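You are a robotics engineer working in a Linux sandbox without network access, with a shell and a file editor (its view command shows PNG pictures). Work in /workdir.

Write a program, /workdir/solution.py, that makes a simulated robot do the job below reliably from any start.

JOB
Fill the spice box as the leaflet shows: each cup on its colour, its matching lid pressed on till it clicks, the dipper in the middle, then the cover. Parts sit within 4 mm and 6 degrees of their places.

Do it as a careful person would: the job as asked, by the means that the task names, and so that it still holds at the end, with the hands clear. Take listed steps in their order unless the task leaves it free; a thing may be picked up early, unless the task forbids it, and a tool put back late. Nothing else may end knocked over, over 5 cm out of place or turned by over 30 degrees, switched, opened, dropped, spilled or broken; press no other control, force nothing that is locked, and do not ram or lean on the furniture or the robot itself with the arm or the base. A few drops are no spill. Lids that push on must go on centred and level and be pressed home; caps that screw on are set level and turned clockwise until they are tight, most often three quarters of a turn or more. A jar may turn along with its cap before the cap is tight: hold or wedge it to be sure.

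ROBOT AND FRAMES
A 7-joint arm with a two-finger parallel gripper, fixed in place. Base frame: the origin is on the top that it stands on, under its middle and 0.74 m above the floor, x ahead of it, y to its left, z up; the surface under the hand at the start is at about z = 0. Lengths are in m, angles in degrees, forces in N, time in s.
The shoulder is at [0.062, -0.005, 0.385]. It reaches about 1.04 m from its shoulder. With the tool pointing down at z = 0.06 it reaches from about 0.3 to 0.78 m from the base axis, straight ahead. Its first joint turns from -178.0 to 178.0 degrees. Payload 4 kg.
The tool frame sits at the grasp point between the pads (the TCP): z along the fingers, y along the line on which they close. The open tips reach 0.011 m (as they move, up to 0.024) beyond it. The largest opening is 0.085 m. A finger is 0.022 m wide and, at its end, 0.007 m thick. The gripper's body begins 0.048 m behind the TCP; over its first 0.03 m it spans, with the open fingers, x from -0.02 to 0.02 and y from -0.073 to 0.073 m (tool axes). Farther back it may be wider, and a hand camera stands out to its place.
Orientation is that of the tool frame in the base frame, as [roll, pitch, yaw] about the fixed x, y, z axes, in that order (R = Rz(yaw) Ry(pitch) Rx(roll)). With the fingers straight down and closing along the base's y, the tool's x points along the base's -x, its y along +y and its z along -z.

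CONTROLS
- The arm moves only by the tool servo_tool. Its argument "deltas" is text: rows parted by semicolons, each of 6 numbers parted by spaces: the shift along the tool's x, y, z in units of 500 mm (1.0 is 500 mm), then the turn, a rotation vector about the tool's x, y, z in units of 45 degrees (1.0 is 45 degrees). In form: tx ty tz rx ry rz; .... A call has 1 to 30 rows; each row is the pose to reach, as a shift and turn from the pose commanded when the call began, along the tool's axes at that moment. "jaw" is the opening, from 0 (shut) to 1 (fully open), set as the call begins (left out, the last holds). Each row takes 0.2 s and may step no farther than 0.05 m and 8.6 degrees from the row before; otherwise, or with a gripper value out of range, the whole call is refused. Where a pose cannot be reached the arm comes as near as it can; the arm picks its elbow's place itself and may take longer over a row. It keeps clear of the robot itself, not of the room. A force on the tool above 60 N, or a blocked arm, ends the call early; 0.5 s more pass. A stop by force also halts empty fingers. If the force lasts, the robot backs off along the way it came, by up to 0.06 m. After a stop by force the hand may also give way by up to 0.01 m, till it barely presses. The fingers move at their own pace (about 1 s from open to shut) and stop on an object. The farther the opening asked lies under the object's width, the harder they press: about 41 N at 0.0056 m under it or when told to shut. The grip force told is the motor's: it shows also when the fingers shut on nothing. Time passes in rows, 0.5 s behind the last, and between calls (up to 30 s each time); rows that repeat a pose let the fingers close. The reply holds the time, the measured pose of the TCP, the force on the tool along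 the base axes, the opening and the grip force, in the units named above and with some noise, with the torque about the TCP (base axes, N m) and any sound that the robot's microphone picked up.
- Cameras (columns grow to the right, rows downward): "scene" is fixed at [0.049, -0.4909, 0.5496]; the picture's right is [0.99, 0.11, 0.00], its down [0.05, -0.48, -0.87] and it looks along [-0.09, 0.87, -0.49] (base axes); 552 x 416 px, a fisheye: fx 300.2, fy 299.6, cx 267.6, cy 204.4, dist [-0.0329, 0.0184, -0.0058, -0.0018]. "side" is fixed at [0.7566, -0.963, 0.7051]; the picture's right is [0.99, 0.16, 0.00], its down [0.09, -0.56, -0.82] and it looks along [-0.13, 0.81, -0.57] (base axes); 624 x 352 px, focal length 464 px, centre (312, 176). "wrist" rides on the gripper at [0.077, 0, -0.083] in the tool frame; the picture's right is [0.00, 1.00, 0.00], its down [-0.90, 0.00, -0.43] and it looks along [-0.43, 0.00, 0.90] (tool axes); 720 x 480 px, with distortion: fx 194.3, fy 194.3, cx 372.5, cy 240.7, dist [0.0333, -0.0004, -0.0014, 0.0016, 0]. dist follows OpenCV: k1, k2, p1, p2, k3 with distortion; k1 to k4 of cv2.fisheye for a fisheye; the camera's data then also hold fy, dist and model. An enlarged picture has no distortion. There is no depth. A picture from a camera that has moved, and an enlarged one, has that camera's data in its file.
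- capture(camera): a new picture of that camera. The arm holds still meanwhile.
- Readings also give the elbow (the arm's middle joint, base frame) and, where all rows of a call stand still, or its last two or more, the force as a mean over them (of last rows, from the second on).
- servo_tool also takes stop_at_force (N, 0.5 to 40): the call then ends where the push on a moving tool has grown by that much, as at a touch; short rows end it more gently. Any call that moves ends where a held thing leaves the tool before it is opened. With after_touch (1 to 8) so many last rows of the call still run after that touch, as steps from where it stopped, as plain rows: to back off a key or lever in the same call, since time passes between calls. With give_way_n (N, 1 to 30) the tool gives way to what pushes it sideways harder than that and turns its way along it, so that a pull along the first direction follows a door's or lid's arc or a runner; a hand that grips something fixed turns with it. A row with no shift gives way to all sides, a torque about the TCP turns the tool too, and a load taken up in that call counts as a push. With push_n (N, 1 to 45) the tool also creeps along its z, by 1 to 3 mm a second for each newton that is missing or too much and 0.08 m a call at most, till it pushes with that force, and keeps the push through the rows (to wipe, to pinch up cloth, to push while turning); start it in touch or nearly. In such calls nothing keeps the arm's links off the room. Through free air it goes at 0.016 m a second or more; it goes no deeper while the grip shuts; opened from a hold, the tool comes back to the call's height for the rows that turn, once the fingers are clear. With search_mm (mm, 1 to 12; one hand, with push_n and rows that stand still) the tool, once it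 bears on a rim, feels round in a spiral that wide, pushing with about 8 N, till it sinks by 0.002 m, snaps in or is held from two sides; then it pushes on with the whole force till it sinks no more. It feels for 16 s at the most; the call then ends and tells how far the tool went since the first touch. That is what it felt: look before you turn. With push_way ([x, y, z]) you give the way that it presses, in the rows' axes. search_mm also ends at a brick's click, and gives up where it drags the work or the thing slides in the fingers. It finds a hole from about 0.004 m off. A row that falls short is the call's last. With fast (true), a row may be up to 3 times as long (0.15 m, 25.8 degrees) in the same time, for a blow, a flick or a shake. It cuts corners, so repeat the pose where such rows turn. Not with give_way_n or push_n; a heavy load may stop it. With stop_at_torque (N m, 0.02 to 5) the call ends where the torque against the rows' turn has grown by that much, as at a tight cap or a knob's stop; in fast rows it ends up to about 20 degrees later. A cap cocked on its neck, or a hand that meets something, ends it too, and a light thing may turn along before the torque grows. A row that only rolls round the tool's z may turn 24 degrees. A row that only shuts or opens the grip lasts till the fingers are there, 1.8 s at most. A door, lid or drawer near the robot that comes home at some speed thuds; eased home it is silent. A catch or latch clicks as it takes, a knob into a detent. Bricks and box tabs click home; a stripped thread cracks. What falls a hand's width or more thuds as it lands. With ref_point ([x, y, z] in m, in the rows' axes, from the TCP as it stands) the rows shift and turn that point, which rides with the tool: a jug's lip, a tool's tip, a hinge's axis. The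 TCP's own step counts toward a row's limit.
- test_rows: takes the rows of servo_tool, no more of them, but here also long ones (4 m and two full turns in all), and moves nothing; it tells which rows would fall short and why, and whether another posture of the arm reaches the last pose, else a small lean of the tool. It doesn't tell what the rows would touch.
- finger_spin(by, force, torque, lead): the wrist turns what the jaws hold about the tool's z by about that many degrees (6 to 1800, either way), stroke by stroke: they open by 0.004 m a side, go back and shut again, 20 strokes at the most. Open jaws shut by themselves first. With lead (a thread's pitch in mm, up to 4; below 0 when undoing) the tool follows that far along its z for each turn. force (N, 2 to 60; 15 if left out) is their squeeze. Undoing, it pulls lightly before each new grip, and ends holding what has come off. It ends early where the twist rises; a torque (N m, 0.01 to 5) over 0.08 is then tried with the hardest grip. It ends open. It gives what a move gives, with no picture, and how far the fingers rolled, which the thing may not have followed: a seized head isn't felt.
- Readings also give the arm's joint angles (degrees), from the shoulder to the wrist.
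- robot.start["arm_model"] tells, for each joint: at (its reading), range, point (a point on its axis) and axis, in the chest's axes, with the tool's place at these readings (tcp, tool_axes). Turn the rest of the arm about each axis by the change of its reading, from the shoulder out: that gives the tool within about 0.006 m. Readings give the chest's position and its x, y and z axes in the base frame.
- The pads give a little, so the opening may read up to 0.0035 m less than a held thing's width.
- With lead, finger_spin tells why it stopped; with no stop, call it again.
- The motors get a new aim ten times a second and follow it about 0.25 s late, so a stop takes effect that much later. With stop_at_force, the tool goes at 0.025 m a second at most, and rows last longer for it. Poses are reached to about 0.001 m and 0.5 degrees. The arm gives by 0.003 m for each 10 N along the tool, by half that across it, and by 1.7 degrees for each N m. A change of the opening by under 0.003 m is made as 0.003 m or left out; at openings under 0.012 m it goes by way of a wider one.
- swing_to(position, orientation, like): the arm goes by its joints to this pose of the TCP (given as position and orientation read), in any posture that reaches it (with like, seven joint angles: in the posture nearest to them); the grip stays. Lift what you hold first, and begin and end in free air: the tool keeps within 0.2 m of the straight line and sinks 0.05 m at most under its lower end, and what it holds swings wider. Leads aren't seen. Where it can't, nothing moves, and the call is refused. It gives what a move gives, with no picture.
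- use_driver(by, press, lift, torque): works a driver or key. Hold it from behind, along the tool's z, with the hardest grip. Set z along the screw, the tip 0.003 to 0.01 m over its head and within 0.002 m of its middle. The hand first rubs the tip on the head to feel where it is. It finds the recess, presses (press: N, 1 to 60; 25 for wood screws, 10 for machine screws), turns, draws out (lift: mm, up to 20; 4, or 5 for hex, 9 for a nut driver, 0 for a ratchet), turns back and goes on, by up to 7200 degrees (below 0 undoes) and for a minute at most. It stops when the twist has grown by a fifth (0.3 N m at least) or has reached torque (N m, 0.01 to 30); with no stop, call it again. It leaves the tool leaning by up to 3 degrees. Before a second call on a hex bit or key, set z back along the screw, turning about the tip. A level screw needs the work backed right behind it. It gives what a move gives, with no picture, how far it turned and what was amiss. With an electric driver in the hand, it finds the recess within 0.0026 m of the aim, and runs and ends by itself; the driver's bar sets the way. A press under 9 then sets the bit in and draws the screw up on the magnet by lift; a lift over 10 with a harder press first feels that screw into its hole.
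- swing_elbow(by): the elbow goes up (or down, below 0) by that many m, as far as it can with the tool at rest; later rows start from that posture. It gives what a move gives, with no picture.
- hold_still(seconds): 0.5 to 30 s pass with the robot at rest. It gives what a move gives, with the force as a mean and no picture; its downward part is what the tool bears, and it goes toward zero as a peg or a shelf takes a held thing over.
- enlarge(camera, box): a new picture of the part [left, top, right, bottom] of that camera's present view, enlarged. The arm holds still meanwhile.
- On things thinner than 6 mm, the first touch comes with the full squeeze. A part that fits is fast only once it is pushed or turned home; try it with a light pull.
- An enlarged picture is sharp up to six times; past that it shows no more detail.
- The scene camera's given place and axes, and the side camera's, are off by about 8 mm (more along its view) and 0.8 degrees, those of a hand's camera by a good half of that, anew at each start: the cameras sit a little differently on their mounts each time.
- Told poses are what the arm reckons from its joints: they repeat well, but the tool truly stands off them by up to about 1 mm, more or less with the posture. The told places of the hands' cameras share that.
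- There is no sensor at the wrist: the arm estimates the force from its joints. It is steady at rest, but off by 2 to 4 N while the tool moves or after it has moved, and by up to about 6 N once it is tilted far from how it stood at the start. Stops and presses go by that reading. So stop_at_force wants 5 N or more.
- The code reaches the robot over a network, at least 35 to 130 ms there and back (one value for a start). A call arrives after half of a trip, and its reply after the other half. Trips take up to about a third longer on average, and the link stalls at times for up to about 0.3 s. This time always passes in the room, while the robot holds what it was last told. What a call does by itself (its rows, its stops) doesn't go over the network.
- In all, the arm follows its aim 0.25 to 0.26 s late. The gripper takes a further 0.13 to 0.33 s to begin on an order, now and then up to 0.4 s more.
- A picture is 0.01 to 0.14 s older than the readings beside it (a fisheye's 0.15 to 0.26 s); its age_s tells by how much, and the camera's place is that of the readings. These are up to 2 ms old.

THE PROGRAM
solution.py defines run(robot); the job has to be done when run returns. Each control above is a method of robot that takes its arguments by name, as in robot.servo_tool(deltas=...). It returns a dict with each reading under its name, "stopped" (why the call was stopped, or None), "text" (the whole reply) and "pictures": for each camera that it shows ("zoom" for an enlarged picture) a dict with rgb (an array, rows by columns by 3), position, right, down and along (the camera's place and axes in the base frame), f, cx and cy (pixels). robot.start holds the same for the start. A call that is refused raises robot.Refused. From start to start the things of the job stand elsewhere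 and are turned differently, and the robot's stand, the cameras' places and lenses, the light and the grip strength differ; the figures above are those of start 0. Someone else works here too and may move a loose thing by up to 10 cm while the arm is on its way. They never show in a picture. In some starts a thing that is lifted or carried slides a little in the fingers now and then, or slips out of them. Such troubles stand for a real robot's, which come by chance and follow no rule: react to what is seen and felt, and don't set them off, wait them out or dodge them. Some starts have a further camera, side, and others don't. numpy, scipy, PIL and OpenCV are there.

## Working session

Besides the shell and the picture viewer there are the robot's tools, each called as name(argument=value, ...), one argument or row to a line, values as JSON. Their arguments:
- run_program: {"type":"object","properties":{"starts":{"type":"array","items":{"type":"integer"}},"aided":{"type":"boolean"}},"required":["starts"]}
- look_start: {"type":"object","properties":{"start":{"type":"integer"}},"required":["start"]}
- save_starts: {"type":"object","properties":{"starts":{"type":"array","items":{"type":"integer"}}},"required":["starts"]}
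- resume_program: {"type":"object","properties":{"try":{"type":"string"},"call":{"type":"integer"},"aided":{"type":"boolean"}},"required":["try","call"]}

Start 0 reads:
clock: 0.0
position: [0.5405, -0.0548, 0.333]
orientation: [-180.0, 0.0, 180.0]
force: [0.0, 0.0, 0.0]
torque: [0.0, 0.0, 0.0]
opening: 0.0851
grasp_force: 0.1
joint angles: [24.3, 33.1, 51.1, 86.0, -26.3, 73.5, -150.3]
elbow: [0.277, 0.0888, 0.7351]
chest position: [0.0001, 0.0001, 0.3847]
chest axes: [[1.0, 0.0, 0.0], [0.0, 1.0, 0.0], [0.0, 0.0, 1.0]]
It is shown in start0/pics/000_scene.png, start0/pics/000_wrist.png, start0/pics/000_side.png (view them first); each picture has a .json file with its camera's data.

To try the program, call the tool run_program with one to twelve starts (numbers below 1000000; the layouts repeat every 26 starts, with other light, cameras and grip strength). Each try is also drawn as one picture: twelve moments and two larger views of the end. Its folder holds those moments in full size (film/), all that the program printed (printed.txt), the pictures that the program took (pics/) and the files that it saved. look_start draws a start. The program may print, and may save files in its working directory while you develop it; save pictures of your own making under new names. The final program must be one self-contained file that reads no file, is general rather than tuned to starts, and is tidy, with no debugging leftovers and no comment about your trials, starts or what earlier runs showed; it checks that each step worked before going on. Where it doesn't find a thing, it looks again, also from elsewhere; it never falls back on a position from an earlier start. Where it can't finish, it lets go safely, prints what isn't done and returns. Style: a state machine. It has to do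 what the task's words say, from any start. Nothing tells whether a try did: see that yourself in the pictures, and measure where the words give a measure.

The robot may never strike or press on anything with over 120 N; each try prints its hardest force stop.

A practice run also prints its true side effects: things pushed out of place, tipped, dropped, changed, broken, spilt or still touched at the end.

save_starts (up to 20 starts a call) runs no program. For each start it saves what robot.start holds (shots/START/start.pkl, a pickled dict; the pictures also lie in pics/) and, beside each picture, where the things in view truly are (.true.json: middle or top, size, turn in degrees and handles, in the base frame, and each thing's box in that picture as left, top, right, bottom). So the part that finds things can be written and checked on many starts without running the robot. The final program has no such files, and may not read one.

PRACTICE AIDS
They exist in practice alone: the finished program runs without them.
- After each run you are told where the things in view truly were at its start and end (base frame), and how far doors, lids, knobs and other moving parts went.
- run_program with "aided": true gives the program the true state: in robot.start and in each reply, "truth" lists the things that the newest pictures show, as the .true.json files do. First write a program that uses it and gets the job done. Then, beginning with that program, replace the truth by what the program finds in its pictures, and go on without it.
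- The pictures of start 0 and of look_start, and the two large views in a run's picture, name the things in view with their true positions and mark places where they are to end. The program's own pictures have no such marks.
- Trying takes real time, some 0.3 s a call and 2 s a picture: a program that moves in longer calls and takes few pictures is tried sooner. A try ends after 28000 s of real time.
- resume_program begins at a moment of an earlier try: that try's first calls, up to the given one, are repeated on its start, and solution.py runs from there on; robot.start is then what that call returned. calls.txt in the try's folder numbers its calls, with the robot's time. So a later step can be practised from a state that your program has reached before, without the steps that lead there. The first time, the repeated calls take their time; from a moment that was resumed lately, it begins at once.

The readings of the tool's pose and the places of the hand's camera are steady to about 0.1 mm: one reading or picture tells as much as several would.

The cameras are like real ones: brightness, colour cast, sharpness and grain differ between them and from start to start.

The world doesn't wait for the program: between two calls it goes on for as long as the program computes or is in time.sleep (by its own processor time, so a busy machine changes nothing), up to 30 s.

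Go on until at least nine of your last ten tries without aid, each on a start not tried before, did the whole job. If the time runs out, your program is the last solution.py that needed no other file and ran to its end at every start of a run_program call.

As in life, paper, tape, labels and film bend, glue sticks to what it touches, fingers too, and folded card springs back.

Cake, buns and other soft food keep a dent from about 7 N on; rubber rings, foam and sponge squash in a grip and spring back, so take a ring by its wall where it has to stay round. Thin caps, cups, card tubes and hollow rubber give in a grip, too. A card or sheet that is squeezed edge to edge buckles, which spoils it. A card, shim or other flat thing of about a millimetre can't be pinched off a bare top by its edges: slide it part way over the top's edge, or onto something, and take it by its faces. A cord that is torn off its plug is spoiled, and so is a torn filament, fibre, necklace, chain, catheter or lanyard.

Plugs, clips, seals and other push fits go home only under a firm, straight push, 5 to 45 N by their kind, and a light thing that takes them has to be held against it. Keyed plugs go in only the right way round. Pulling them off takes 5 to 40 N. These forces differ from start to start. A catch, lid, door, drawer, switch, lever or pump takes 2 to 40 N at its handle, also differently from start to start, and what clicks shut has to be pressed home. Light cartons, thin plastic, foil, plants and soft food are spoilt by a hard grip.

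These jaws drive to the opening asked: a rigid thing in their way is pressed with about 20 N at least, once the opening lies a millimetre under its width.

```bash
cd /workdir; ls -laR . | head -50; cat start0/pics/*.json; nproc; free -g; python3 -c "import cv2, scipy, numpy, PIL; print(cv2.__version__, scipy.__version__, numpy.__version__, PIL.__version__)"; pip list 2>/dev/null
```

```text
.:
total 16
drwxr-xr-x  4 agent agent 4096 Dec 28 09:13 .
drwxr-xr-x 22 root  root  4096 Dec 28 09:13 ..
drwxr-xr-x  2 agent agent 4096 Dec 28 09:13 pics
drwxr-xr-x  3 agent agent 4096 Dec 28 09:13 start0

./pics:
total 8
drwxr-xr-x 2 agent agent 4096 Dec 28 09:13 .
drwxr-xr-x 4 agent agent 4096 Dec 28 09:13 ..

./start0:
total 12
drwxr-xr-x 3 agent agent 4096 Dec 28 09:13 .
drwxr-xr-x 4 agent agent 4096 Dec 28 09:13 ..
drwxr-xr-x 2 agent agent 4096 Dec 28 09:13 pics

./start0/pics:
total 1184
drwxr-xr-x 2 agent agent   4096 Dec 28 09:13 .
drwxr-xr-x 3 agent agent   4096 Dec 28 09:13 ..
-rw-r--r-- 1 agent agent    273 Jan  1  1970 000_scene.json
-rw-r--r-- 1 agent agent 359667 Jan  1  1970 000_scene.png
-rw-r--r-- 1 agent agent    197 Jan  1  1970 000_side.json
-rw-r--r-- 1 agent agent 344448 Jan  1  1970 000_side.png
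-rw-r--r-- 1 agent agent    275 Jan  1  1970 000_wrist.json
-rw-r--r-- 1 agent agent 481042 Jan  1  1970 000_wrist.png
{"position": [0.049, -0.4909, 0.5496], "right": [0.9942, 0.1072, 0.0], "down": [0.0522, -0.484, -0.8735], "along": [-0.0936, 0.8685, -0.4868], "f": 300.2, "cx": 267.6, "cy": 204.4, "fy": 299.6, "dist": [-0.0329, 0.0184, -0.0058, -0.0018], "model": "fisheye", "age_s": 0.19}{"position": [0.7566, -0.963, 0.7051], "right": [0.9872, 0.1598, 0.0], "down": [0.0913, -0.5639, -0.8208], "along": [-0.1311, 0.8102, -0.5713], "f": 464.4, "cx": 312.0, "cy": 176.0, "age_s": 0.039}{"position": [0.4648, -0.0547, 0.4166], "right": [-0.0004, 1.0, 0.0005], "down": [0.9031, 0.0001, 0.4296], "along": [0.4296, 0.0007, -0.9031], "f": 194.3, "cx": 372.5, "cy": 240.7, "fy": 194.3, "dist": [0.0333, -0.0004, -0.0014, 0.0016, 0], "model": "radial", "age_s": 0.051}2
               total        used        free      shared  buff/cache   available
Mem:               3           0           3           0           0           3
Swap:              0           0           0
4.12.0 1.16.1 2.3.5 12.3.0
```

View /workdir/start0/pics/000_scene.png

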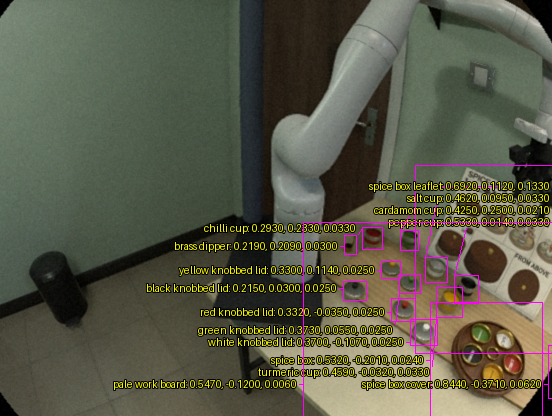

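View /workdir/start0/pics/000_wrist.png

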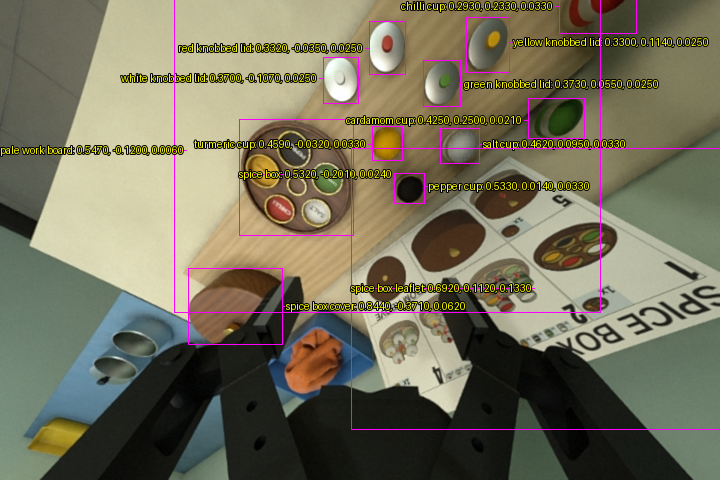

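View /workdir/start0/pics/000_side.png

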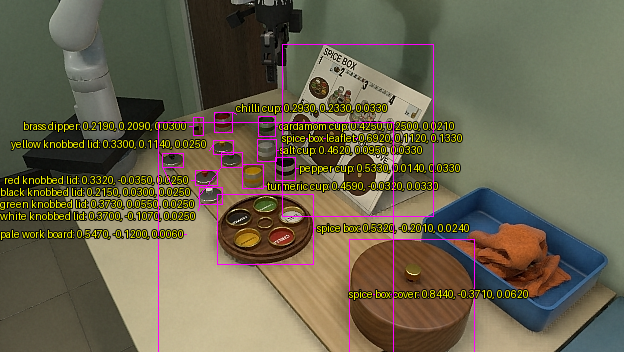

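save_starts(
  starts=[0,1,2,3,4,5,6,7,8,9,10,11,12],
)

```text
shots/0: start.pkl, pics/000_scene.true.json, pics/000_wrist.true.json, pics/000_side.true.json
shots/1: start.pkl, pics/000_scene.true.json, pics/000_wrist.true.json, pics/000_side.true.json
shots/2: start.pkl, pics/000_scene.true.json, pics/000_wrist.true.json, pics/000_side.true.json
shots/3: start.pkl, pics/000_scene.true.json, pics/000_wrist.true.json, pics/000_side.true.json
shots/4: start.pkl, pics/000_scene.true.json, pics/000_wrist.true.json, pics/000_side.true.json
shots/5: start.pkl, pics/000_scene.true.json, pics/000_wrist.true.json, pics/000_side.true.json
shots/6: start.pkl, pics/000_scene.true.json, pics/000_wrist.true.json, pics/000_side.true.json
shots/7: start.pkl, pics/000_scene.true.json, pics/000_wrist.true.json, pics/000_side.true.json
shots/8: start.pkl, pics/000_scene.true.json, pics/000_wrist.true.json, pics/000_side.true.json
shots/9: start.pkl, pics/000_scene.true.json, pics/000_wrist.true.json, pics/000_side.true.json
shots/10: start.pkl, pics/000_scene.true.json, pics/000_wrist.true.json, pics/000_side.true.json
shots/11: start.pkl, pics/000_scene.true.json, pics/000_wrist.true.json, pics/000_side.true.json
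shots/12: start.pkl, pics/000_scene.true.json, pics/000_wrist.true.json, pics/000_side.true.json
```

save_starts(
  starts=[13,14,15,16,17,18,19,20,21,22,23,24,25],
)

```text
shots/13: start.pkl, pics/000_scene.true.json, pics/000_wrist.true.json, pics/000_side.true.json
shots/14: start.pkl, pics/000_scene.true.json, pics/000_wrist.true.json, pics/000_side.true.json
shots/15: start.pkl, pics/000_scene.true.json, pics/000_wrist.true.json, pics/000_side.true.json
shots/16: start.pkl, pics/000_scene.true.json, pics/000_wrist.true.json, pics/000_side.true.json
shots/17: start.pkl, pics/000_scene.true.json, pics/000_wrist.true.json, pics/000_side.true.json
shots/18: start.pkl, pics/000_scene.true.json, pics/000_wrist.true.json, pics/000_side.true.json
shots/19: start.pkl, pics/000_scene.true.json, pics/000_wrist.true.json, pics/000_side.true.json
shots/20: start.pkl, pics/000_scene.true.json, pics/000_wrist.true.json, pics/000_side.true.json
shots/21: start.pkl, pics/000_scene.true.json, pics/000_wrist.true.json, pics/000_side.true.json
shots/22: start.pkl, pics/000_scene.true.json, pics/000_wrist.true.json, pics/000_side.true.json
shots/23: start.pkl, pics/000_scene.true.json, pics/000_wrist.true.json, pics/000_side.true.json
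shots/24: start.pkl, pics/000_scene.true.json, pics/000_wrist.true.json, pics/000_side.true.json
shots/25: start.pkl, pics/000_scene.true.json, pics/000_wrist.true.json, pics/000_side.true.json
```

```bash
cd /workdir; ls -R shots/0; cat shots/0/pics/000_wrist.true.json; echo; python3 -c "
import pickle
d=pickle.load(open('shots/0/start.pkl','rb'))
for k,v in d.items():
    if k=='pictures':
        for c,p in v.items(): print(c,{a:(b.shape if a=='rgb' else b) for a,b in p.items()})
    else: print(k,repr(v))
"
```

```text
shots/0:
pics
start.pkl

shots/0/pics:
000_scene.json
000_scene.png
000_scene.true.json
000_side.json
000_side.png
000_side.true.json
000_wrist.json
000_wrist.png
000_wrist.true.json
{"time_s": 0.0, "things": [{"name": "spice box", "centre": [0.532, -0.201, 0.024], "size": [0.214, 0.214, 0.024], "yaw": -132.0, "tilt": 0, "foot_top_z": [0.012, 0.036], "box": [239, 119, 353, 235]}, {"name": "chilli cup", "centre": [0.293, 0.233, 0.033], "size": [0.05, 0.05, 0.042], "yaw": -61.0, "tilt": 0, "foot_top_z": [0.012, 0.054], "box": [559, -16, 636, 33]}, {"name": "turmeric cup", "centre": [0.459, -0.032, 0.033], "size": [0.05, 0.05, 0.042], "yaw": 135.0, "tilt": 0, "foot_top_z": [0.012, 0.054], "box": [372, 126, 402, 160]}, {"name": "pepper cup", "centre": [0.533, 0.014, 0.033], "size": [0.05, 0.05, 0.042], "yaw": -135.0, "tilt": 0, "foot_top_z": [0.012, 0.054], "box": [394, 173, 424, 203]}, {"name": "cardamom cup", "centre": [0.425, 0.25, 0.021], "size": [0.05, 0.05, 0.042], "yaw": -37.0, "tilt": 0, "foot_top_z": [0.0, 0.042], "box": [528, 98, 584, 138]}, {"name": "salt cup", "centre": [0.462, 0.095, 0.033], "size": [0.05, 0.05, 0.042], "yaw": 135.0, "tilt": 0, "foot_top_z": [0.012, 0.054], "box": [440, 128, 479, 163]}, {"name": "brass dipper", "centre": [0.219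, 0.209, 0.03], "size": [0.028, 0.028, 0.06], "yaw": -30.0, "tilt": 0, "foot_top_z": [0.0, 0.06]}, {"name": "spice box cover", "centre": [0.844, -0.371, 0.062], "size": [0.216, 0.216, 0.099], "yaw": 133.0, "tilt": 0, "foot_top_z": [0.012, 0.111], "box": [188, 268, 282, 344]}, {"name": "red knobbed lid", "centre": [0.332, -0.035, 0.025], "size": [0.056, 0.056, 0.026], "yaw": 135.0, "tilt": 0, "foot_top_z": [0.012, 0.038], "box": [369, 21, 405, 74]}, {"name": "yellow knobbed lid", "centre": [0.33, 0.114, 0.025], "size": [0.056, 0.056, 0.026], "yaw": -127.0, "tilt": 0, "foot_top_z": [0.012, 0.038], "box": [466, 17, 509, 72]}, {"name": "black knobbed lid", "centre": [0.215, 0.03, 0.025], "size": [0.056, 0.056, 0.026], "yaw": -71.0, "tilt": 0, "foot_top_z": [0.012, 0.038]}, {"name": "green knobbed lid", "centre": [0.373, 0.055, 0.025], "size": [0.056, 0.056, 0.026], "yaw": -135.0, "tilt": 0, "foot_top_z": [0.012, 0.038], "box": [423, 60, 460, 106]}, {"name": "white knobbed lid", "centre": [0.37, -0.107, 0.025], "size": [0.056, 0.056, 0.026], "yaw": -151.0, "tilt": 0, "foot_top_z": [0.012, 0.038], "box": [323, 57, 358, 103]}, {"name": "spice box leaflet", "centre": [0.692, 0.112, 0.133], "size": [0.42, 0.193, 0.265], "yaw": -48.0, "tilt": 0, "foot_top_z": [0.0, 0.265], "box": [351, 148, 765, 429]}, {"name": "pale work board", "centre": [0.547, -0.12, 0.006], "size": [0.86, 0.28, 0.012], "yaw": -45.0, "tilt": 0, "foot_top_z": [0.0, 0.012], "box": [174, -13, 600, 312]}]}
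stopped None
text 'clock: 0.0\nposition: [0.5405, -0.0548, 0.333]\norientation: [-180.0, 0.0, 180.0]\nforce: [0.0, 0.0, 0.0]\ntorque: [0.0, 0.0, 0.0]\nopening: 0.0851\ngrasp_force: 0.1\njoint angles: [24.3, 33.1, 51.1, 86.0, -26.3, 73.5, -150.3]\nelbow: [0.277, 0.0888, 0.7351]\nchest position: [0.0001, 0.0001, 0.3847]\nchest axes: [[1.0, 0.0, 0.0], [0.0, 1.0, 0.0], [0.0, 0.0, 1.0]]'
clock 0.0
position [0.5405, -0.0548, 0.333]
orientation [-180.0, 0.0, 180.0]
force [0.0, 0.0, 0.0]
torque [0.0, 0.0, 0.0]
opening 0.0851
grasp_force 0.1
joint angles [24.3, 33.1, 51.1, 86.0, -26.3, 73.5, -150.3]
elbow [0.277, 0.0888, 0.7351]
chest position [0.0001, 0.0001, 0.3847]
chest axes [[1.0, 0.0, 0.0], [0.0, 1.0, 0.0], [0.0, 0.0, 1.0]]
scene {'position': array([ 0.049 , -0.4909,  0.5496]), 'right': array([0.9942, 0.1072, 0.    ]), 'down': array([ 0.0522, -0.484 , -0.8735]), 'along': array([-0.0936,  0.8685, -0.4868]), 'f': 300.2, 'cx': 267.6, 'cy': 204.4, 'fy': 299.6, 'dist': array([-0.0329,  0.0184, -0.0058, -0.0018]), 'model': 'fisheye', 'age_s': 0.19, 'rgb': (416, 552, 3)}
wrist {'position': array([ 0.4648, -0.0547,  0.4166]), 'right': array([-4.e-04,  1.e+00,  5.e-04]), 'down': array([9.031e-01, 1.000e-04, 4.296e-01]), 'along': array([ 4.296e-01,  7.000e-04, -9.031e-01]), 'f': 194.3, 'cx': 372.5, 'cy': 240.7, 'fy': 194.3, 'dist': array([ 0.0333, -0.0004, -0.0014,  0.0016,  0.    ]), 'model': 'radial', 'age_s': 0.051, 'rgb': (480, 720, 3)}
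side {'position': array([ 0.7566, -0.963 ,  0.7051]), 'right': array([0.9872, 0.1598, 0.    ]), 'down': array([ 0.0913, -0.5639, -0.8208]), 'along': array([-0.1311,  0.8102, -0.5713]), 'f': 464.4, 'cx': 312.0, 'cy': 176.0, 'age_s': 0.039, 'rgb': (352, 624, 3)}
arm_model {'at': [24.29, 33.12, 51.07, 85.98, -26.31, 73.48, -150.27], 'range': [[-175.0, 175.0], [-126.0, 126.0], [-175.0, 175.0], [2.0, 145.0], [-175.0, 175.0], [-117.0, 117.0], [-175.0, 175.0]], 'point': [[0.06, 0.0, -0.1283], [0.0622, -0.0049, 0.0], [0.1696, 0.0366, 0.1762], [0.2765, 0.0892, 0.3497], [0.4522, -0.0046, 0.2879], [0.5405, -0.0548, 0.2578], [0.5407, -0.0547, 0.0904]], 'axis': [[0.0, 0.0, 1.0], [-0.4113, 0.9115, 0.0], [-0.498, -0.2247, -0.8376], [0.3354, 0.8408, -0.425], [-0.8327, 0.4756, 0.2837], [0.496, 0.8683, 0.0], [-0.0005, 0.0003, 1.0]], 'slides': [False, False, False, False, False, False, False], 'tcp': [0.5407, -0.0547, -0.0517], 'tool_axes': [[-1.0, 0.0001, -0.0005], [0.0001, 1.0, -0.0003], [0.0005, -0.0003, -1.0]]}
```

```bash
cd /workdir; cat > lay.py <<'E'
import json,pickle,glob
import numpy as np
for s in range(26):
    th={}
    for f in glob.glob(f'shots/{s}/pics/*.true.json'):
        for t in json.load(open(f))['things']: th[t['name']]=t
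    d=pickle.load(open(f'shots/{s}/start.pkl','rb'))
    print('---',s,d['position'],d['orientation'],list(d['pictures']),d['chest position'],d['joint angles'])
    for n,t in th.items():
        c=t['centre']
        print('   %-22s %s r=%.3f size %s yaw %s z %s %s'%(n,c,np.hypot(c[0],c[1]),t['size'],t['yaw'],t['foot_top_z'],{k:v for k,v in t.items() if k not in('name','centre','size','yaw','foot_top_z','box','tilt')} or ''))
E
python3 lay.py > lay.txt; head -100 lay.txt; grep -e --- lay.txt
```

```text
--- 0 [0.5405, -0.0548, 0.333] [-180.0, 0.0, 180.0] ['scene', 'wrist', 'side'] [0.0001, 0.0001, 0.3847] [24.3, 33.1, 51.1, 86.0, -26.3, 73.5, -150.3]
   spice box              [0.532, -0.201, 0.024] r=0.569 size [0.214, 0.214, 0.024] yaw -132.0 z [0.012, 0.036] 
   chilli cup             [0.293, 0.233, 0.033] r=0.374 size [0.05, 0.05, 0.042] yaw -61.0 z [0.012, 0.054] 
   turmeric cup           [0.459, -0.032, 0.033] r=0.460 size [0.05, 0.05, 0.042] yaw 135.0 z [0.012, 0.054] 
   pepper cup             [0.533, 0.014, 0.033] r=0.533 size [0.05, 0.05, 0.042] yaw -135.0 z [0.012, 0.054] 
   cardamom cup           [0.425, 0.25, 0.021] r=0.493 size [0.05, 0.05, 0.042] yaw -37.0 z [0.0, 0.042] 
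   salt cup               [0.462, 0.095, 0.033] r=0.472 size [0.05, 0.05, 0.042] yaw 135.0 z [0.012, 0.054] 
   brass dipper           [0.219, 0.209, 0.03] r=0.303 size [0.028, 0.028, 0.06] yaw -30.0 z [0.0, 0.06] 
   spice box cover        [0.844, -0.371, 0.062] r=0.922 size [0.216, 0.216, 0.099] yaw 133.0 z [0.012, 0.111] 
   red knobbed lid        [0.332, -0.035, 0.025] r=0.334 size [0.056, 0.056, 0.026] yaw 135.0 z [0.012, 0.038] 
   yellow knobbed lid     [0.33, 0.114, 0.025] r=0.349 size [0.056, 0.056, 0.026] yaw -127.0 z [0.012, 0.038] 
   black knobbed lid      [0.215, 0.03, 0.025] r=0.217 size [0.056, 0.056, 0.026] yaw -71.0 z [0.012, 0.038] 
   green knobbed lid      [0.373, 0.055, 0.025] r=0.377 size [0.056, 0.056, 0.026] yaw -135.0 z [0.012, 0.038] 
   white knobbed lid      [0.37, -0.107, 0.025] r=0.385 size [0.056, 0.056, 0.026] yaw -151.0 z [0.012, 0.038] 
   spice box leaflet      [0.692, 0.112, 0.133] r=0.701 size [0.42, 0.193, 0.265] yaw -48.0 z [0.0, 0.265] 
   pale work board        [0.547, -0.12, 0.006] r=0.560 size [0.86, 0.28, 0.012] yaw -45.0 z [0.0, 0.012] 
--- 1 [0.3737, 0.3533, 0.3135] [-180.0, 0.0, -180.0] ['scene', 'wrist', 'side'] [-0.0, -0.0, 0.3849] [43.0, 27.2, -7.9, 88.9, 4.0, 64.1, 128.2]
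   spice box              [0.296, -0.054, 0.024] r=0.301 size [0.214, 0.214, 0.024] yaw -46.0 z [0.012, 0.036] 
   chilli cup             [0.803, 0.187, 0.021] r=0.824 size [0.05, 0.05, 0.042] yaw 43.0 z [0.0, 0.042] 
   turmeric cup           [0.463, 0.036, 0.033] r=0.464 size [0.05, 0.05, 0.042] yaw 45.0 z [0.012, 0.054] 
   pepper cup             [0.53, -0.052, 0.033] r=0.533 size [0.05, 0.05, 0.042] yaw 125.0 z [0.012, 0.054] 
   cardamom cup           [0.753, 0.129, 0.033] r=0.764 size [0.05, 0.05, 0.042] yaw -163.0 z [0.012, 0.054] 
   salt cup               [0.59, 0.033, 0.033] r=0.591 size [0.05, 0.05, 0.042] yaw 45.0 z [0.012, 0.054] 
   brass dipper           [0.637, 0.317, 0.03] r=0.712 size [0.028, 0.028, 0.06] yaw 57.0 z [0.0, 0.06] 
   spice box cover        [0.163, -0.264, 0.062] r=0.310 size [0.216, 0.216, 0.099] yaw 45.0 z [0.012, 0.111] 
   red knobbed lid        [0.432, 0.187, 0.025] r=0.471 size [0.056, 0.056, 0.026] yaw -138.0 z [0.012, 0.038] 
   yellow knobbed lid     [0.614, 0.131, 0.025] r=0.628 size [0.056, 0.056, 0.026] yaw -46.0 z [0.012, 0.038] 
   black knobbed lid      [0.51, 0.276, 0.025] r=0.580 size [0.056, 0.056, 0.026] yaw 31.0 z [0.012, 0.038] 
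   green knobbed lid      [0.498, 0.124, 0.025] r=0.513 size [0.056, 0.056, 0.026] yaw 74.0 z [0.012, 0.038] 
   white knobbed lid      [0.384, 0.086, 0.025] r=0.394 size [0.056, 0.056, 0.026] yaw 149.0 z [0.012, 0.038] 
--- 2 [0.238, 0.3695, 0.2682] [-180.0, 0.0, 180.0] ['scene', 'wrist', 'side'] [-0.0, -0.0002, 0.3846] [58.5, 23.2, -7.6, 105.2, 3.8, 51.8, 112.1]
   spice box              [0.414, -0.014, 0.024] r=0.414 size [0.214, 0.214, 0.024] yaw -135.0 z [0.012, 0.036] 
   chilli cup             [0.767, 0.09, 0.021] r=0.772 size [0.05, 0.05, 0.042] yaw -98.0 z [0.0, 0.042] 
   turmeric cup           [0.381, 0.18, 0.027] r=0.421 size [0.05, 0.05, 0.042] yaw -112.0 z [-0.003, 0.058] 
   pepper cup             [0.603, 0.071, 0.033] r=0.607 size [0.05, 0.05, 0.042] yaw -136.0 z [0.012, 0.054] 
   cardamom cup           [0.825, 0.234, 0.033] r=0.858 size [0.05, 0.05, 0.042] yaw -8.0 z [0.012, 0.054] 
   salt cup               [0.66, 0.103, 0.033] r=0.668 size [0.05, 0.05, 0.042] yaw 45.0 z [0.012, 0.054] 
   brass dipper           [0.809, 0.334, 0.03] r=0.875 size [0.028, 0.028, 0.06] yaw -84.0 z [0.0, 0.06] 
   spice box cover        [0.233, -0.194, 0.062] r=0.303 size [0.216, 0.216, 0.099] yaw 45.0 z [0.012, 0.111] 
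   red knobbed lid        [0.535, 0.211, 0.025] r=0.575 size [0.056, 0.056, 0.026] yaw -38.0 z [0.012, 0.038] 
   yellow knobbed lid     [0.694, 0.241, 0.025] r=0.735 size [0.056, 0.056, 0.026] yaw -38.0 z [0.012, 0.038] 
   black knobbed lid      [0.604, 0.392, 0.021] r=0.720 size [0.056, 0.056, 0.026] yaw -141.0 z [-0.001, 0.043] 
   green knobbed lid      [0.595, 0.168, 0.025] r=0.618 size [0.056, 0.056, 0.026] yaw 45.0 z [0.012, 0.038] 
   white knobbed lid      [0.479, 0.15, 0.025] r=0.502 size [0.056, 0.056, 0.026] yaw 136.0 z [0.012, 0.038] 
--- 3 [0.5116, 0.1228, 0.3014] [-179.9, 0.0, 180.0] ['scene', 'wrist', 'side'] [-0.0001, -0.0, 0.3847] [-15.4, 36.3, -50.4, 90.0, 29.6, 67.8, 139.1]
   spice box              [0.367, -0.047, 0.024] r=0.370 size [0.214, 0.214, 0.024] yaw -141.0 z [0.012, 0.036] 
   chilli cup             [0.71, 0.225, 0.033] r=0.745 size [0.05, 0.05, 0.042] yaw 107.0 z [0.012, 0.054] 
   turmeric cup           [0.503, 0.088, 0.033] r=0.511 size [0.05, 0.05, 0.042] yaw 144.0 z [0.012, 0.054] 
   pepper cup             [0.576, 0.013, 0.033] r=0.576 size [0.05, 0.05, 0.042] yaw 135.0 z [0.012, 0.054] 
   cardamom cup           [0.766, 0.075, 0.021] r=0.770 size [0.05, 0.05, 0.042] yaw 118.0 z [0.0, 0.042] 
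   salt cup               [0.616, 0.118, 0.033] r=0.627 size [0.05, 0.05, 0.042] yaw -114.0 z [0.012, 0.054] 
   brass dipper           [0.675, 0.304, 0.042] r=0.740 size [0.028, 0.028, 0.06] yaw -105.0 z [0.012, 0.072] 
   spice box cover        [0.186, -0.255, 0.062] r=0.316 size [0.216, 0.216, 0.099] yaw -59.0 z [0.012, 0.111] 
   red knobbed lid        [0.504, 0.242, 0.025] r=0.559 size [0.056, 0.056, 0.026] yaw 46.0 z [0.012, 0.038] 
   yellow knobbed lid     [0.784, 0.35, 0.013] r=0.859 size [0.056, 0.056, 0.026] yaw -36.0 z [0.0, 0.026] 
   black knobbed lid      [0.599, 0.274, 0.025] r=0.659 size [0.056, 0.056, 0.026] yaw -121.0 z [0.012, 0.038] 
   green knobbed lid      [0.571, 0.178, 0.025] r=0.598 size [0.056, 0.056, 0.026] yaw 46.0 z [0.012, 0.038] 
   white knobbed lid      [0.444, 0.179, 0.025] r=0.479 size [0.056, 0.056, 0.026] yaw 46.0 z [0.012, 0.038] 
   pale work board        [0.424, 0.025, 0.006] r=0.425 size [0.86, 0.28, 0.012] yaw -134.0 z [0.0, 0.012] 
   spice box leaflet      [0.651, -0.174, 0.133] r=0.674 size [0.42, 0.193, 0.265] yaw -135.0 z [0.0, 0.265] 
--- 4 [0.5134, -0.1774, 0.3499] [-180.0, 0.0, 180.0] ['scene', 'wrist', 'side'] [-0.0001, 0.0, 0.3848] [3.7, 30.0, 40.9, 83.1, -19.9, 74.2, -141.2]
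   spice box              [0.406, -0.022, 0.024] r=0.407 size [0.214, 0.214, 0.024] yaw -135.0 z [0.012, 0.036] 
   chilli cup             [0.804, 0.216, 0.033] r=0.833 size [0.05, 0.05, 0.042] yaw -63.0 z [0.012, 0.054] 
   turmeric cup           [0.304, 0.107, 0.027] r=0.322 size [0.05, 0.05, 0.042] yaw -129.0 z [-0.001, 0.055] 
   pepper cup             [0.612, 0.033, 0.033] r=0.613 size [0.05, 0.05, 0.042] yaw -177.0 z [0.012, 0.054] 
   cardamom cup           [0.813, 0.332, 0.021] r=0.878 size [0.05, 0.05, 0.042] yaw 171.0 z [0.0, 0.042] 
   salt cup               [0.649, 0.115, 0.033] r=0.659 size [0.05, 0.05, 0.042] yaw 41.0 z [0.012, 0.054] 
   brass dipper           [0.714, 0.333, 0.042] r=0.788 size [0.028, 0.028, 0.06] yaw 99.0 z [0.012, 0.072] 
   spice box cover        [0.227, -0.204, 0.062] r=0.305 size [0.216, 0.216, 0.099] yaw 45.0 z [0.012, 0.111] 
   red knobbed lid        [0.52, 0.226, 0.025] r=0.567 size [0.056, 0.056, 0.026] yaw 45.0 z [0.012, 0.038] 
   yellow knobbed lid     [0.647, 0.223, 0.025] r=0.684 size [0.056, 0.056, 0.026] yaw 45.0 z [0.012, 0.038] 
   black knobbed lid      [0.615, 0.376, 0.025] r=0.721 size [0.056, 0.056, 0.026] yaw -23.0 z [0.012, 0.038] 
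   green knobbed lid      [0.586, 0.161, 0.025] r=0.608 size [0.056, 0.056, 0.026] yaw 45.0 z [0.012, 0.038] 
   white knobbed lid      [0.48, 0.142, 0.025] r=0.501 size [0.056, 0.056, 0.026] yaw -100.0 z [0.012, 0.038] 
   spice box leaflet      [0.633, -0.175, 0.133] r=0.657 size [0.42, 0.193, 0.265] yaw -135.0 z [0.0, 0.265] 
   pale work board        [0.437, 0.01, 0.006] r=0.437 size [0.86, 0.28, 0.012] yaw -135.0 z [0.0, 0.012] 
--- 5 [0.5098, 0.1887, 0.2765] [180.0, 0.0, 179.9] ['scene', 'wrist', 'side'] [-0.0001, 0.0001, 0.3847] [-0.7, 36.8, -38.6, 88.5, 24.7, 63.4, 136.5]
   spice box              [0.414, -0.013, 0.024] r=0.414 size [0.214, 0.214, 0.024] yaw -135.0 z [0.012, 0.036] 
   chilli cup             [0.733, 0.215, 0.033] r=0.764 size [0.05, 0.05, 0.042] yaw 100.0 z [0.012, 0.054] 
   turmeric cup           [0.367, 0.17, 0.027] r=0.404 size [0.05, 0.05, 0.042] yaw -45.0 z [0.0, 0.055] 
   pepper cup             [0.599, 0.042, 0.033] r=0.600 size [0.05, 0.05, 0.042] yaw 45.0 z [0.012, 0.054] 
   cardamom cup           [0.82, 0.152, 0.021] r=0.834 size [0.05, 0.05, 0.042] yaw -138.0 z [0.0, 0.042] 
   salt cup               [0.66, 0.103, 0.033] r=0.668 size [0.05, 0.05, 0.042] yaw 45.0 z [0.012, 0.054] 
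   brass dipper           [0.684, 0.286, 0.042] r=0.741 size [0.028, 0.028, 0.06] yaw 28.0 z [0.012, 0.072] 
   spice box cover        [0.171, -0.272, 0.062] r=0.321 size [0.216, 0.216, 0.099] yaw 56.0 z [0.012, 0.111] 
   red knobbed lid        [0.53, 0.233, 0.025] r=0.579 size [0.056, 0.056, 0.026] yaw 45.0 z [0.012, 0.038] 
   yellow knobbed lid     [0.7, 0.393, 0.021] r=0.803 size [0.056, 0.056, 0.026] yaw 127.0 z [-0.001, 0.043] 
   black knobbed lid      [0.626, 0.334, 0.025] r=0.710 size [0.056, 0.056, 0.026] yaw -78.0 z [0.012, 0.038] 
   green knobbed lid      [0.613, 0.194, 0.025] r=0.643 size [0.056, 0.056, 0.026] yaw -99.0 z [0.012, 0.038] 
   white knobbed lid      [0.469, 0.172, 0.025] r=0.500 size [0.056, 0.056, 0.026] yaw 45.0 z [0.012, 0.038] 
   pale work board        [0.445, 0.018, 0.006] r=0.445 size [0.86, 0.28, 0.012] yaw -135.0 z [0.0, 0.012] 
   spice box leaflet      [0.62, -0.175, 0.133] r=0.644 size [0.42, 0.193, 0.265] yaw -137.0 z [0.0, 0.265] 
--- 6 [0.4764, -0.2615, 0.3193] [180.0, 0.0, -180.0] ['scene', 'wrist', 'side'] [-0.0, -0.0001, 0.3847] [-16.8, 29.8, 24.6, 85.2, -12.9, 67.8, -136.7]
   spice box              [0.389, 0.0, 0.024] r=0.389 size [0.214, 0.214, 0.024] yaw -44.0 z [0.012, 0.036] 
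   chilli cup             [0.741, 0.164, 0.033] r=0.759 size [0.05, 0.05, 0.042] yaw 167.0 z [0.012, 0.054] 
   turmeric cup           [0.535, 0.108, 0.033] r=0.546 size [0.05, 0.05, 0.042] yaw 45.0 z [0.012, 0.054] 
   pepper cup             [0.569, 0.047, 0.033] r=0.571 size [0.05, 0.05, 0.042] yaw -148.0 z [0.012, 0.054] 
   cardamom cup           [0.853, 0.267, 0.021] r=0.894 size [0.05, 0.05, 0.042] yaw -22.0 z [0.0, 0.042] 
   salt cup               [0.67, 0.099, 0.033] r=0.677 size [0.05, 0.05, 0.042] yaw 60.0 z [0.012, 0.054] 
   brass dipper           [0.8, 0.333, 0.014] r=0.867 size [0.028, 0.028, 0.06] yaw 131.0 z [-0.007, 0.035] 
--- 0 [0.5405, -0.0548, 0.333] [-180.0, 0.0, 180.0] ['scene', 'wrist', 'side'] [0.0001, 0.0001, 0.3847] [24.3, 33.1, 51.1, 86.0, -26.3, 73.5, -150.3]
--- 1 [0.3737, 0.3533, 0.3135] [-180.0, 0.0, -180.0] ['scene', 'wrist', 'side'] [-0.0, -0.0, 0.3849] [43.0, 27.2, -7.9, 88.9, 4.0, 64.1, 128.2]
--- 2 [0.238, 0.3695, 0.2682] [-180.0, 0.0, 180.0] ['scene', 'wrist', 'side'] [-0.0, -0.0002, 0.3846] [58.5, 23.2, -7.6, 105.2, 3.8, 51.8, 112.1]
--- 3 [0.5116, 0.1228, 0.3014] [-179.9, 0.0, 180.0] ['scene', 'wrist', 'side'] [-0.0001, -0.0, 0.3847] [-15.4, 36.3, -50.4, 90.0, 29.6, 67.8, 139.1]
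--- 4 [0.5134, -0.1774, 0.3499] [-180.0, 0.0, 180.0] ['scene', 'wrist', 'side'] [-0.0001, 0.0, 0.3848] [3.7, 30.0, 40.9, 83.1, -19.9, 74.2, -141.2]
--- 5 [0.5098, 0.1887, 0.2765] [180.0, 0.0, 179.9] ['scene', 'wrist', 'side'] [-0.0001, 0.0001, 0.3847] [-0.7, 36.8, -38.6, 88.5, 24.7, 63.4, 136.5]
--- 6 [0.4764, -0.2615, 0.3193] [180.0, 0.0, -180.0] ['scene', 'wrist', 'side'] [-0.0, -0.0001, 0.3847] [-16.8, 29.8, 24.6, 85.2, -12.9, 67.8, -136.7]Traceback (most recent call last):
  File "/workdir/lay.py", line 11, in <module>
    print('   %-22s %s r=%.3f size %s yaw %s z %s %s'%(n,c,np.hypot(c[0],c[1]),t['size'],t['yaw'],t['foot_top_z'],{k:v for k,v in t.items() if k not in('name','centre','size','yaw','foot_top_z','box','tilt')} or ''))
                                                                               ~^^^^^^^^
KeyError: 'size'
```

```bash
cd /workdir; mkdir -p v; python3 -c "
import cv2,numpy as np,os
for cam,sz,n in (('wrist',(540,360),3),('scene',(552,416),3),('side',(624,352),3)):
  for part in range(3):
    ims=[]
    for s in range(part*9,part*9+9):
        f=f'shots/{s}/pics/000_{cam}.png'
        im=cv2.imread(f) if os.path.exists(f) else np.zeros((10,10,3),np.uint8)
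        im=cv2.resize(im,sz,interpolation=cv2.INTER_AREA); cv2.putText(im,str(s),(5,25),0,0.9,(0,255,255),2); ims.append(im)
    cv2.imwrite(f'v/{cam}{part}.png',np.vstack([np.hstack(ims[i:i+3]) for i in (0,3,6)]))
"
```

```text
(no output)
```

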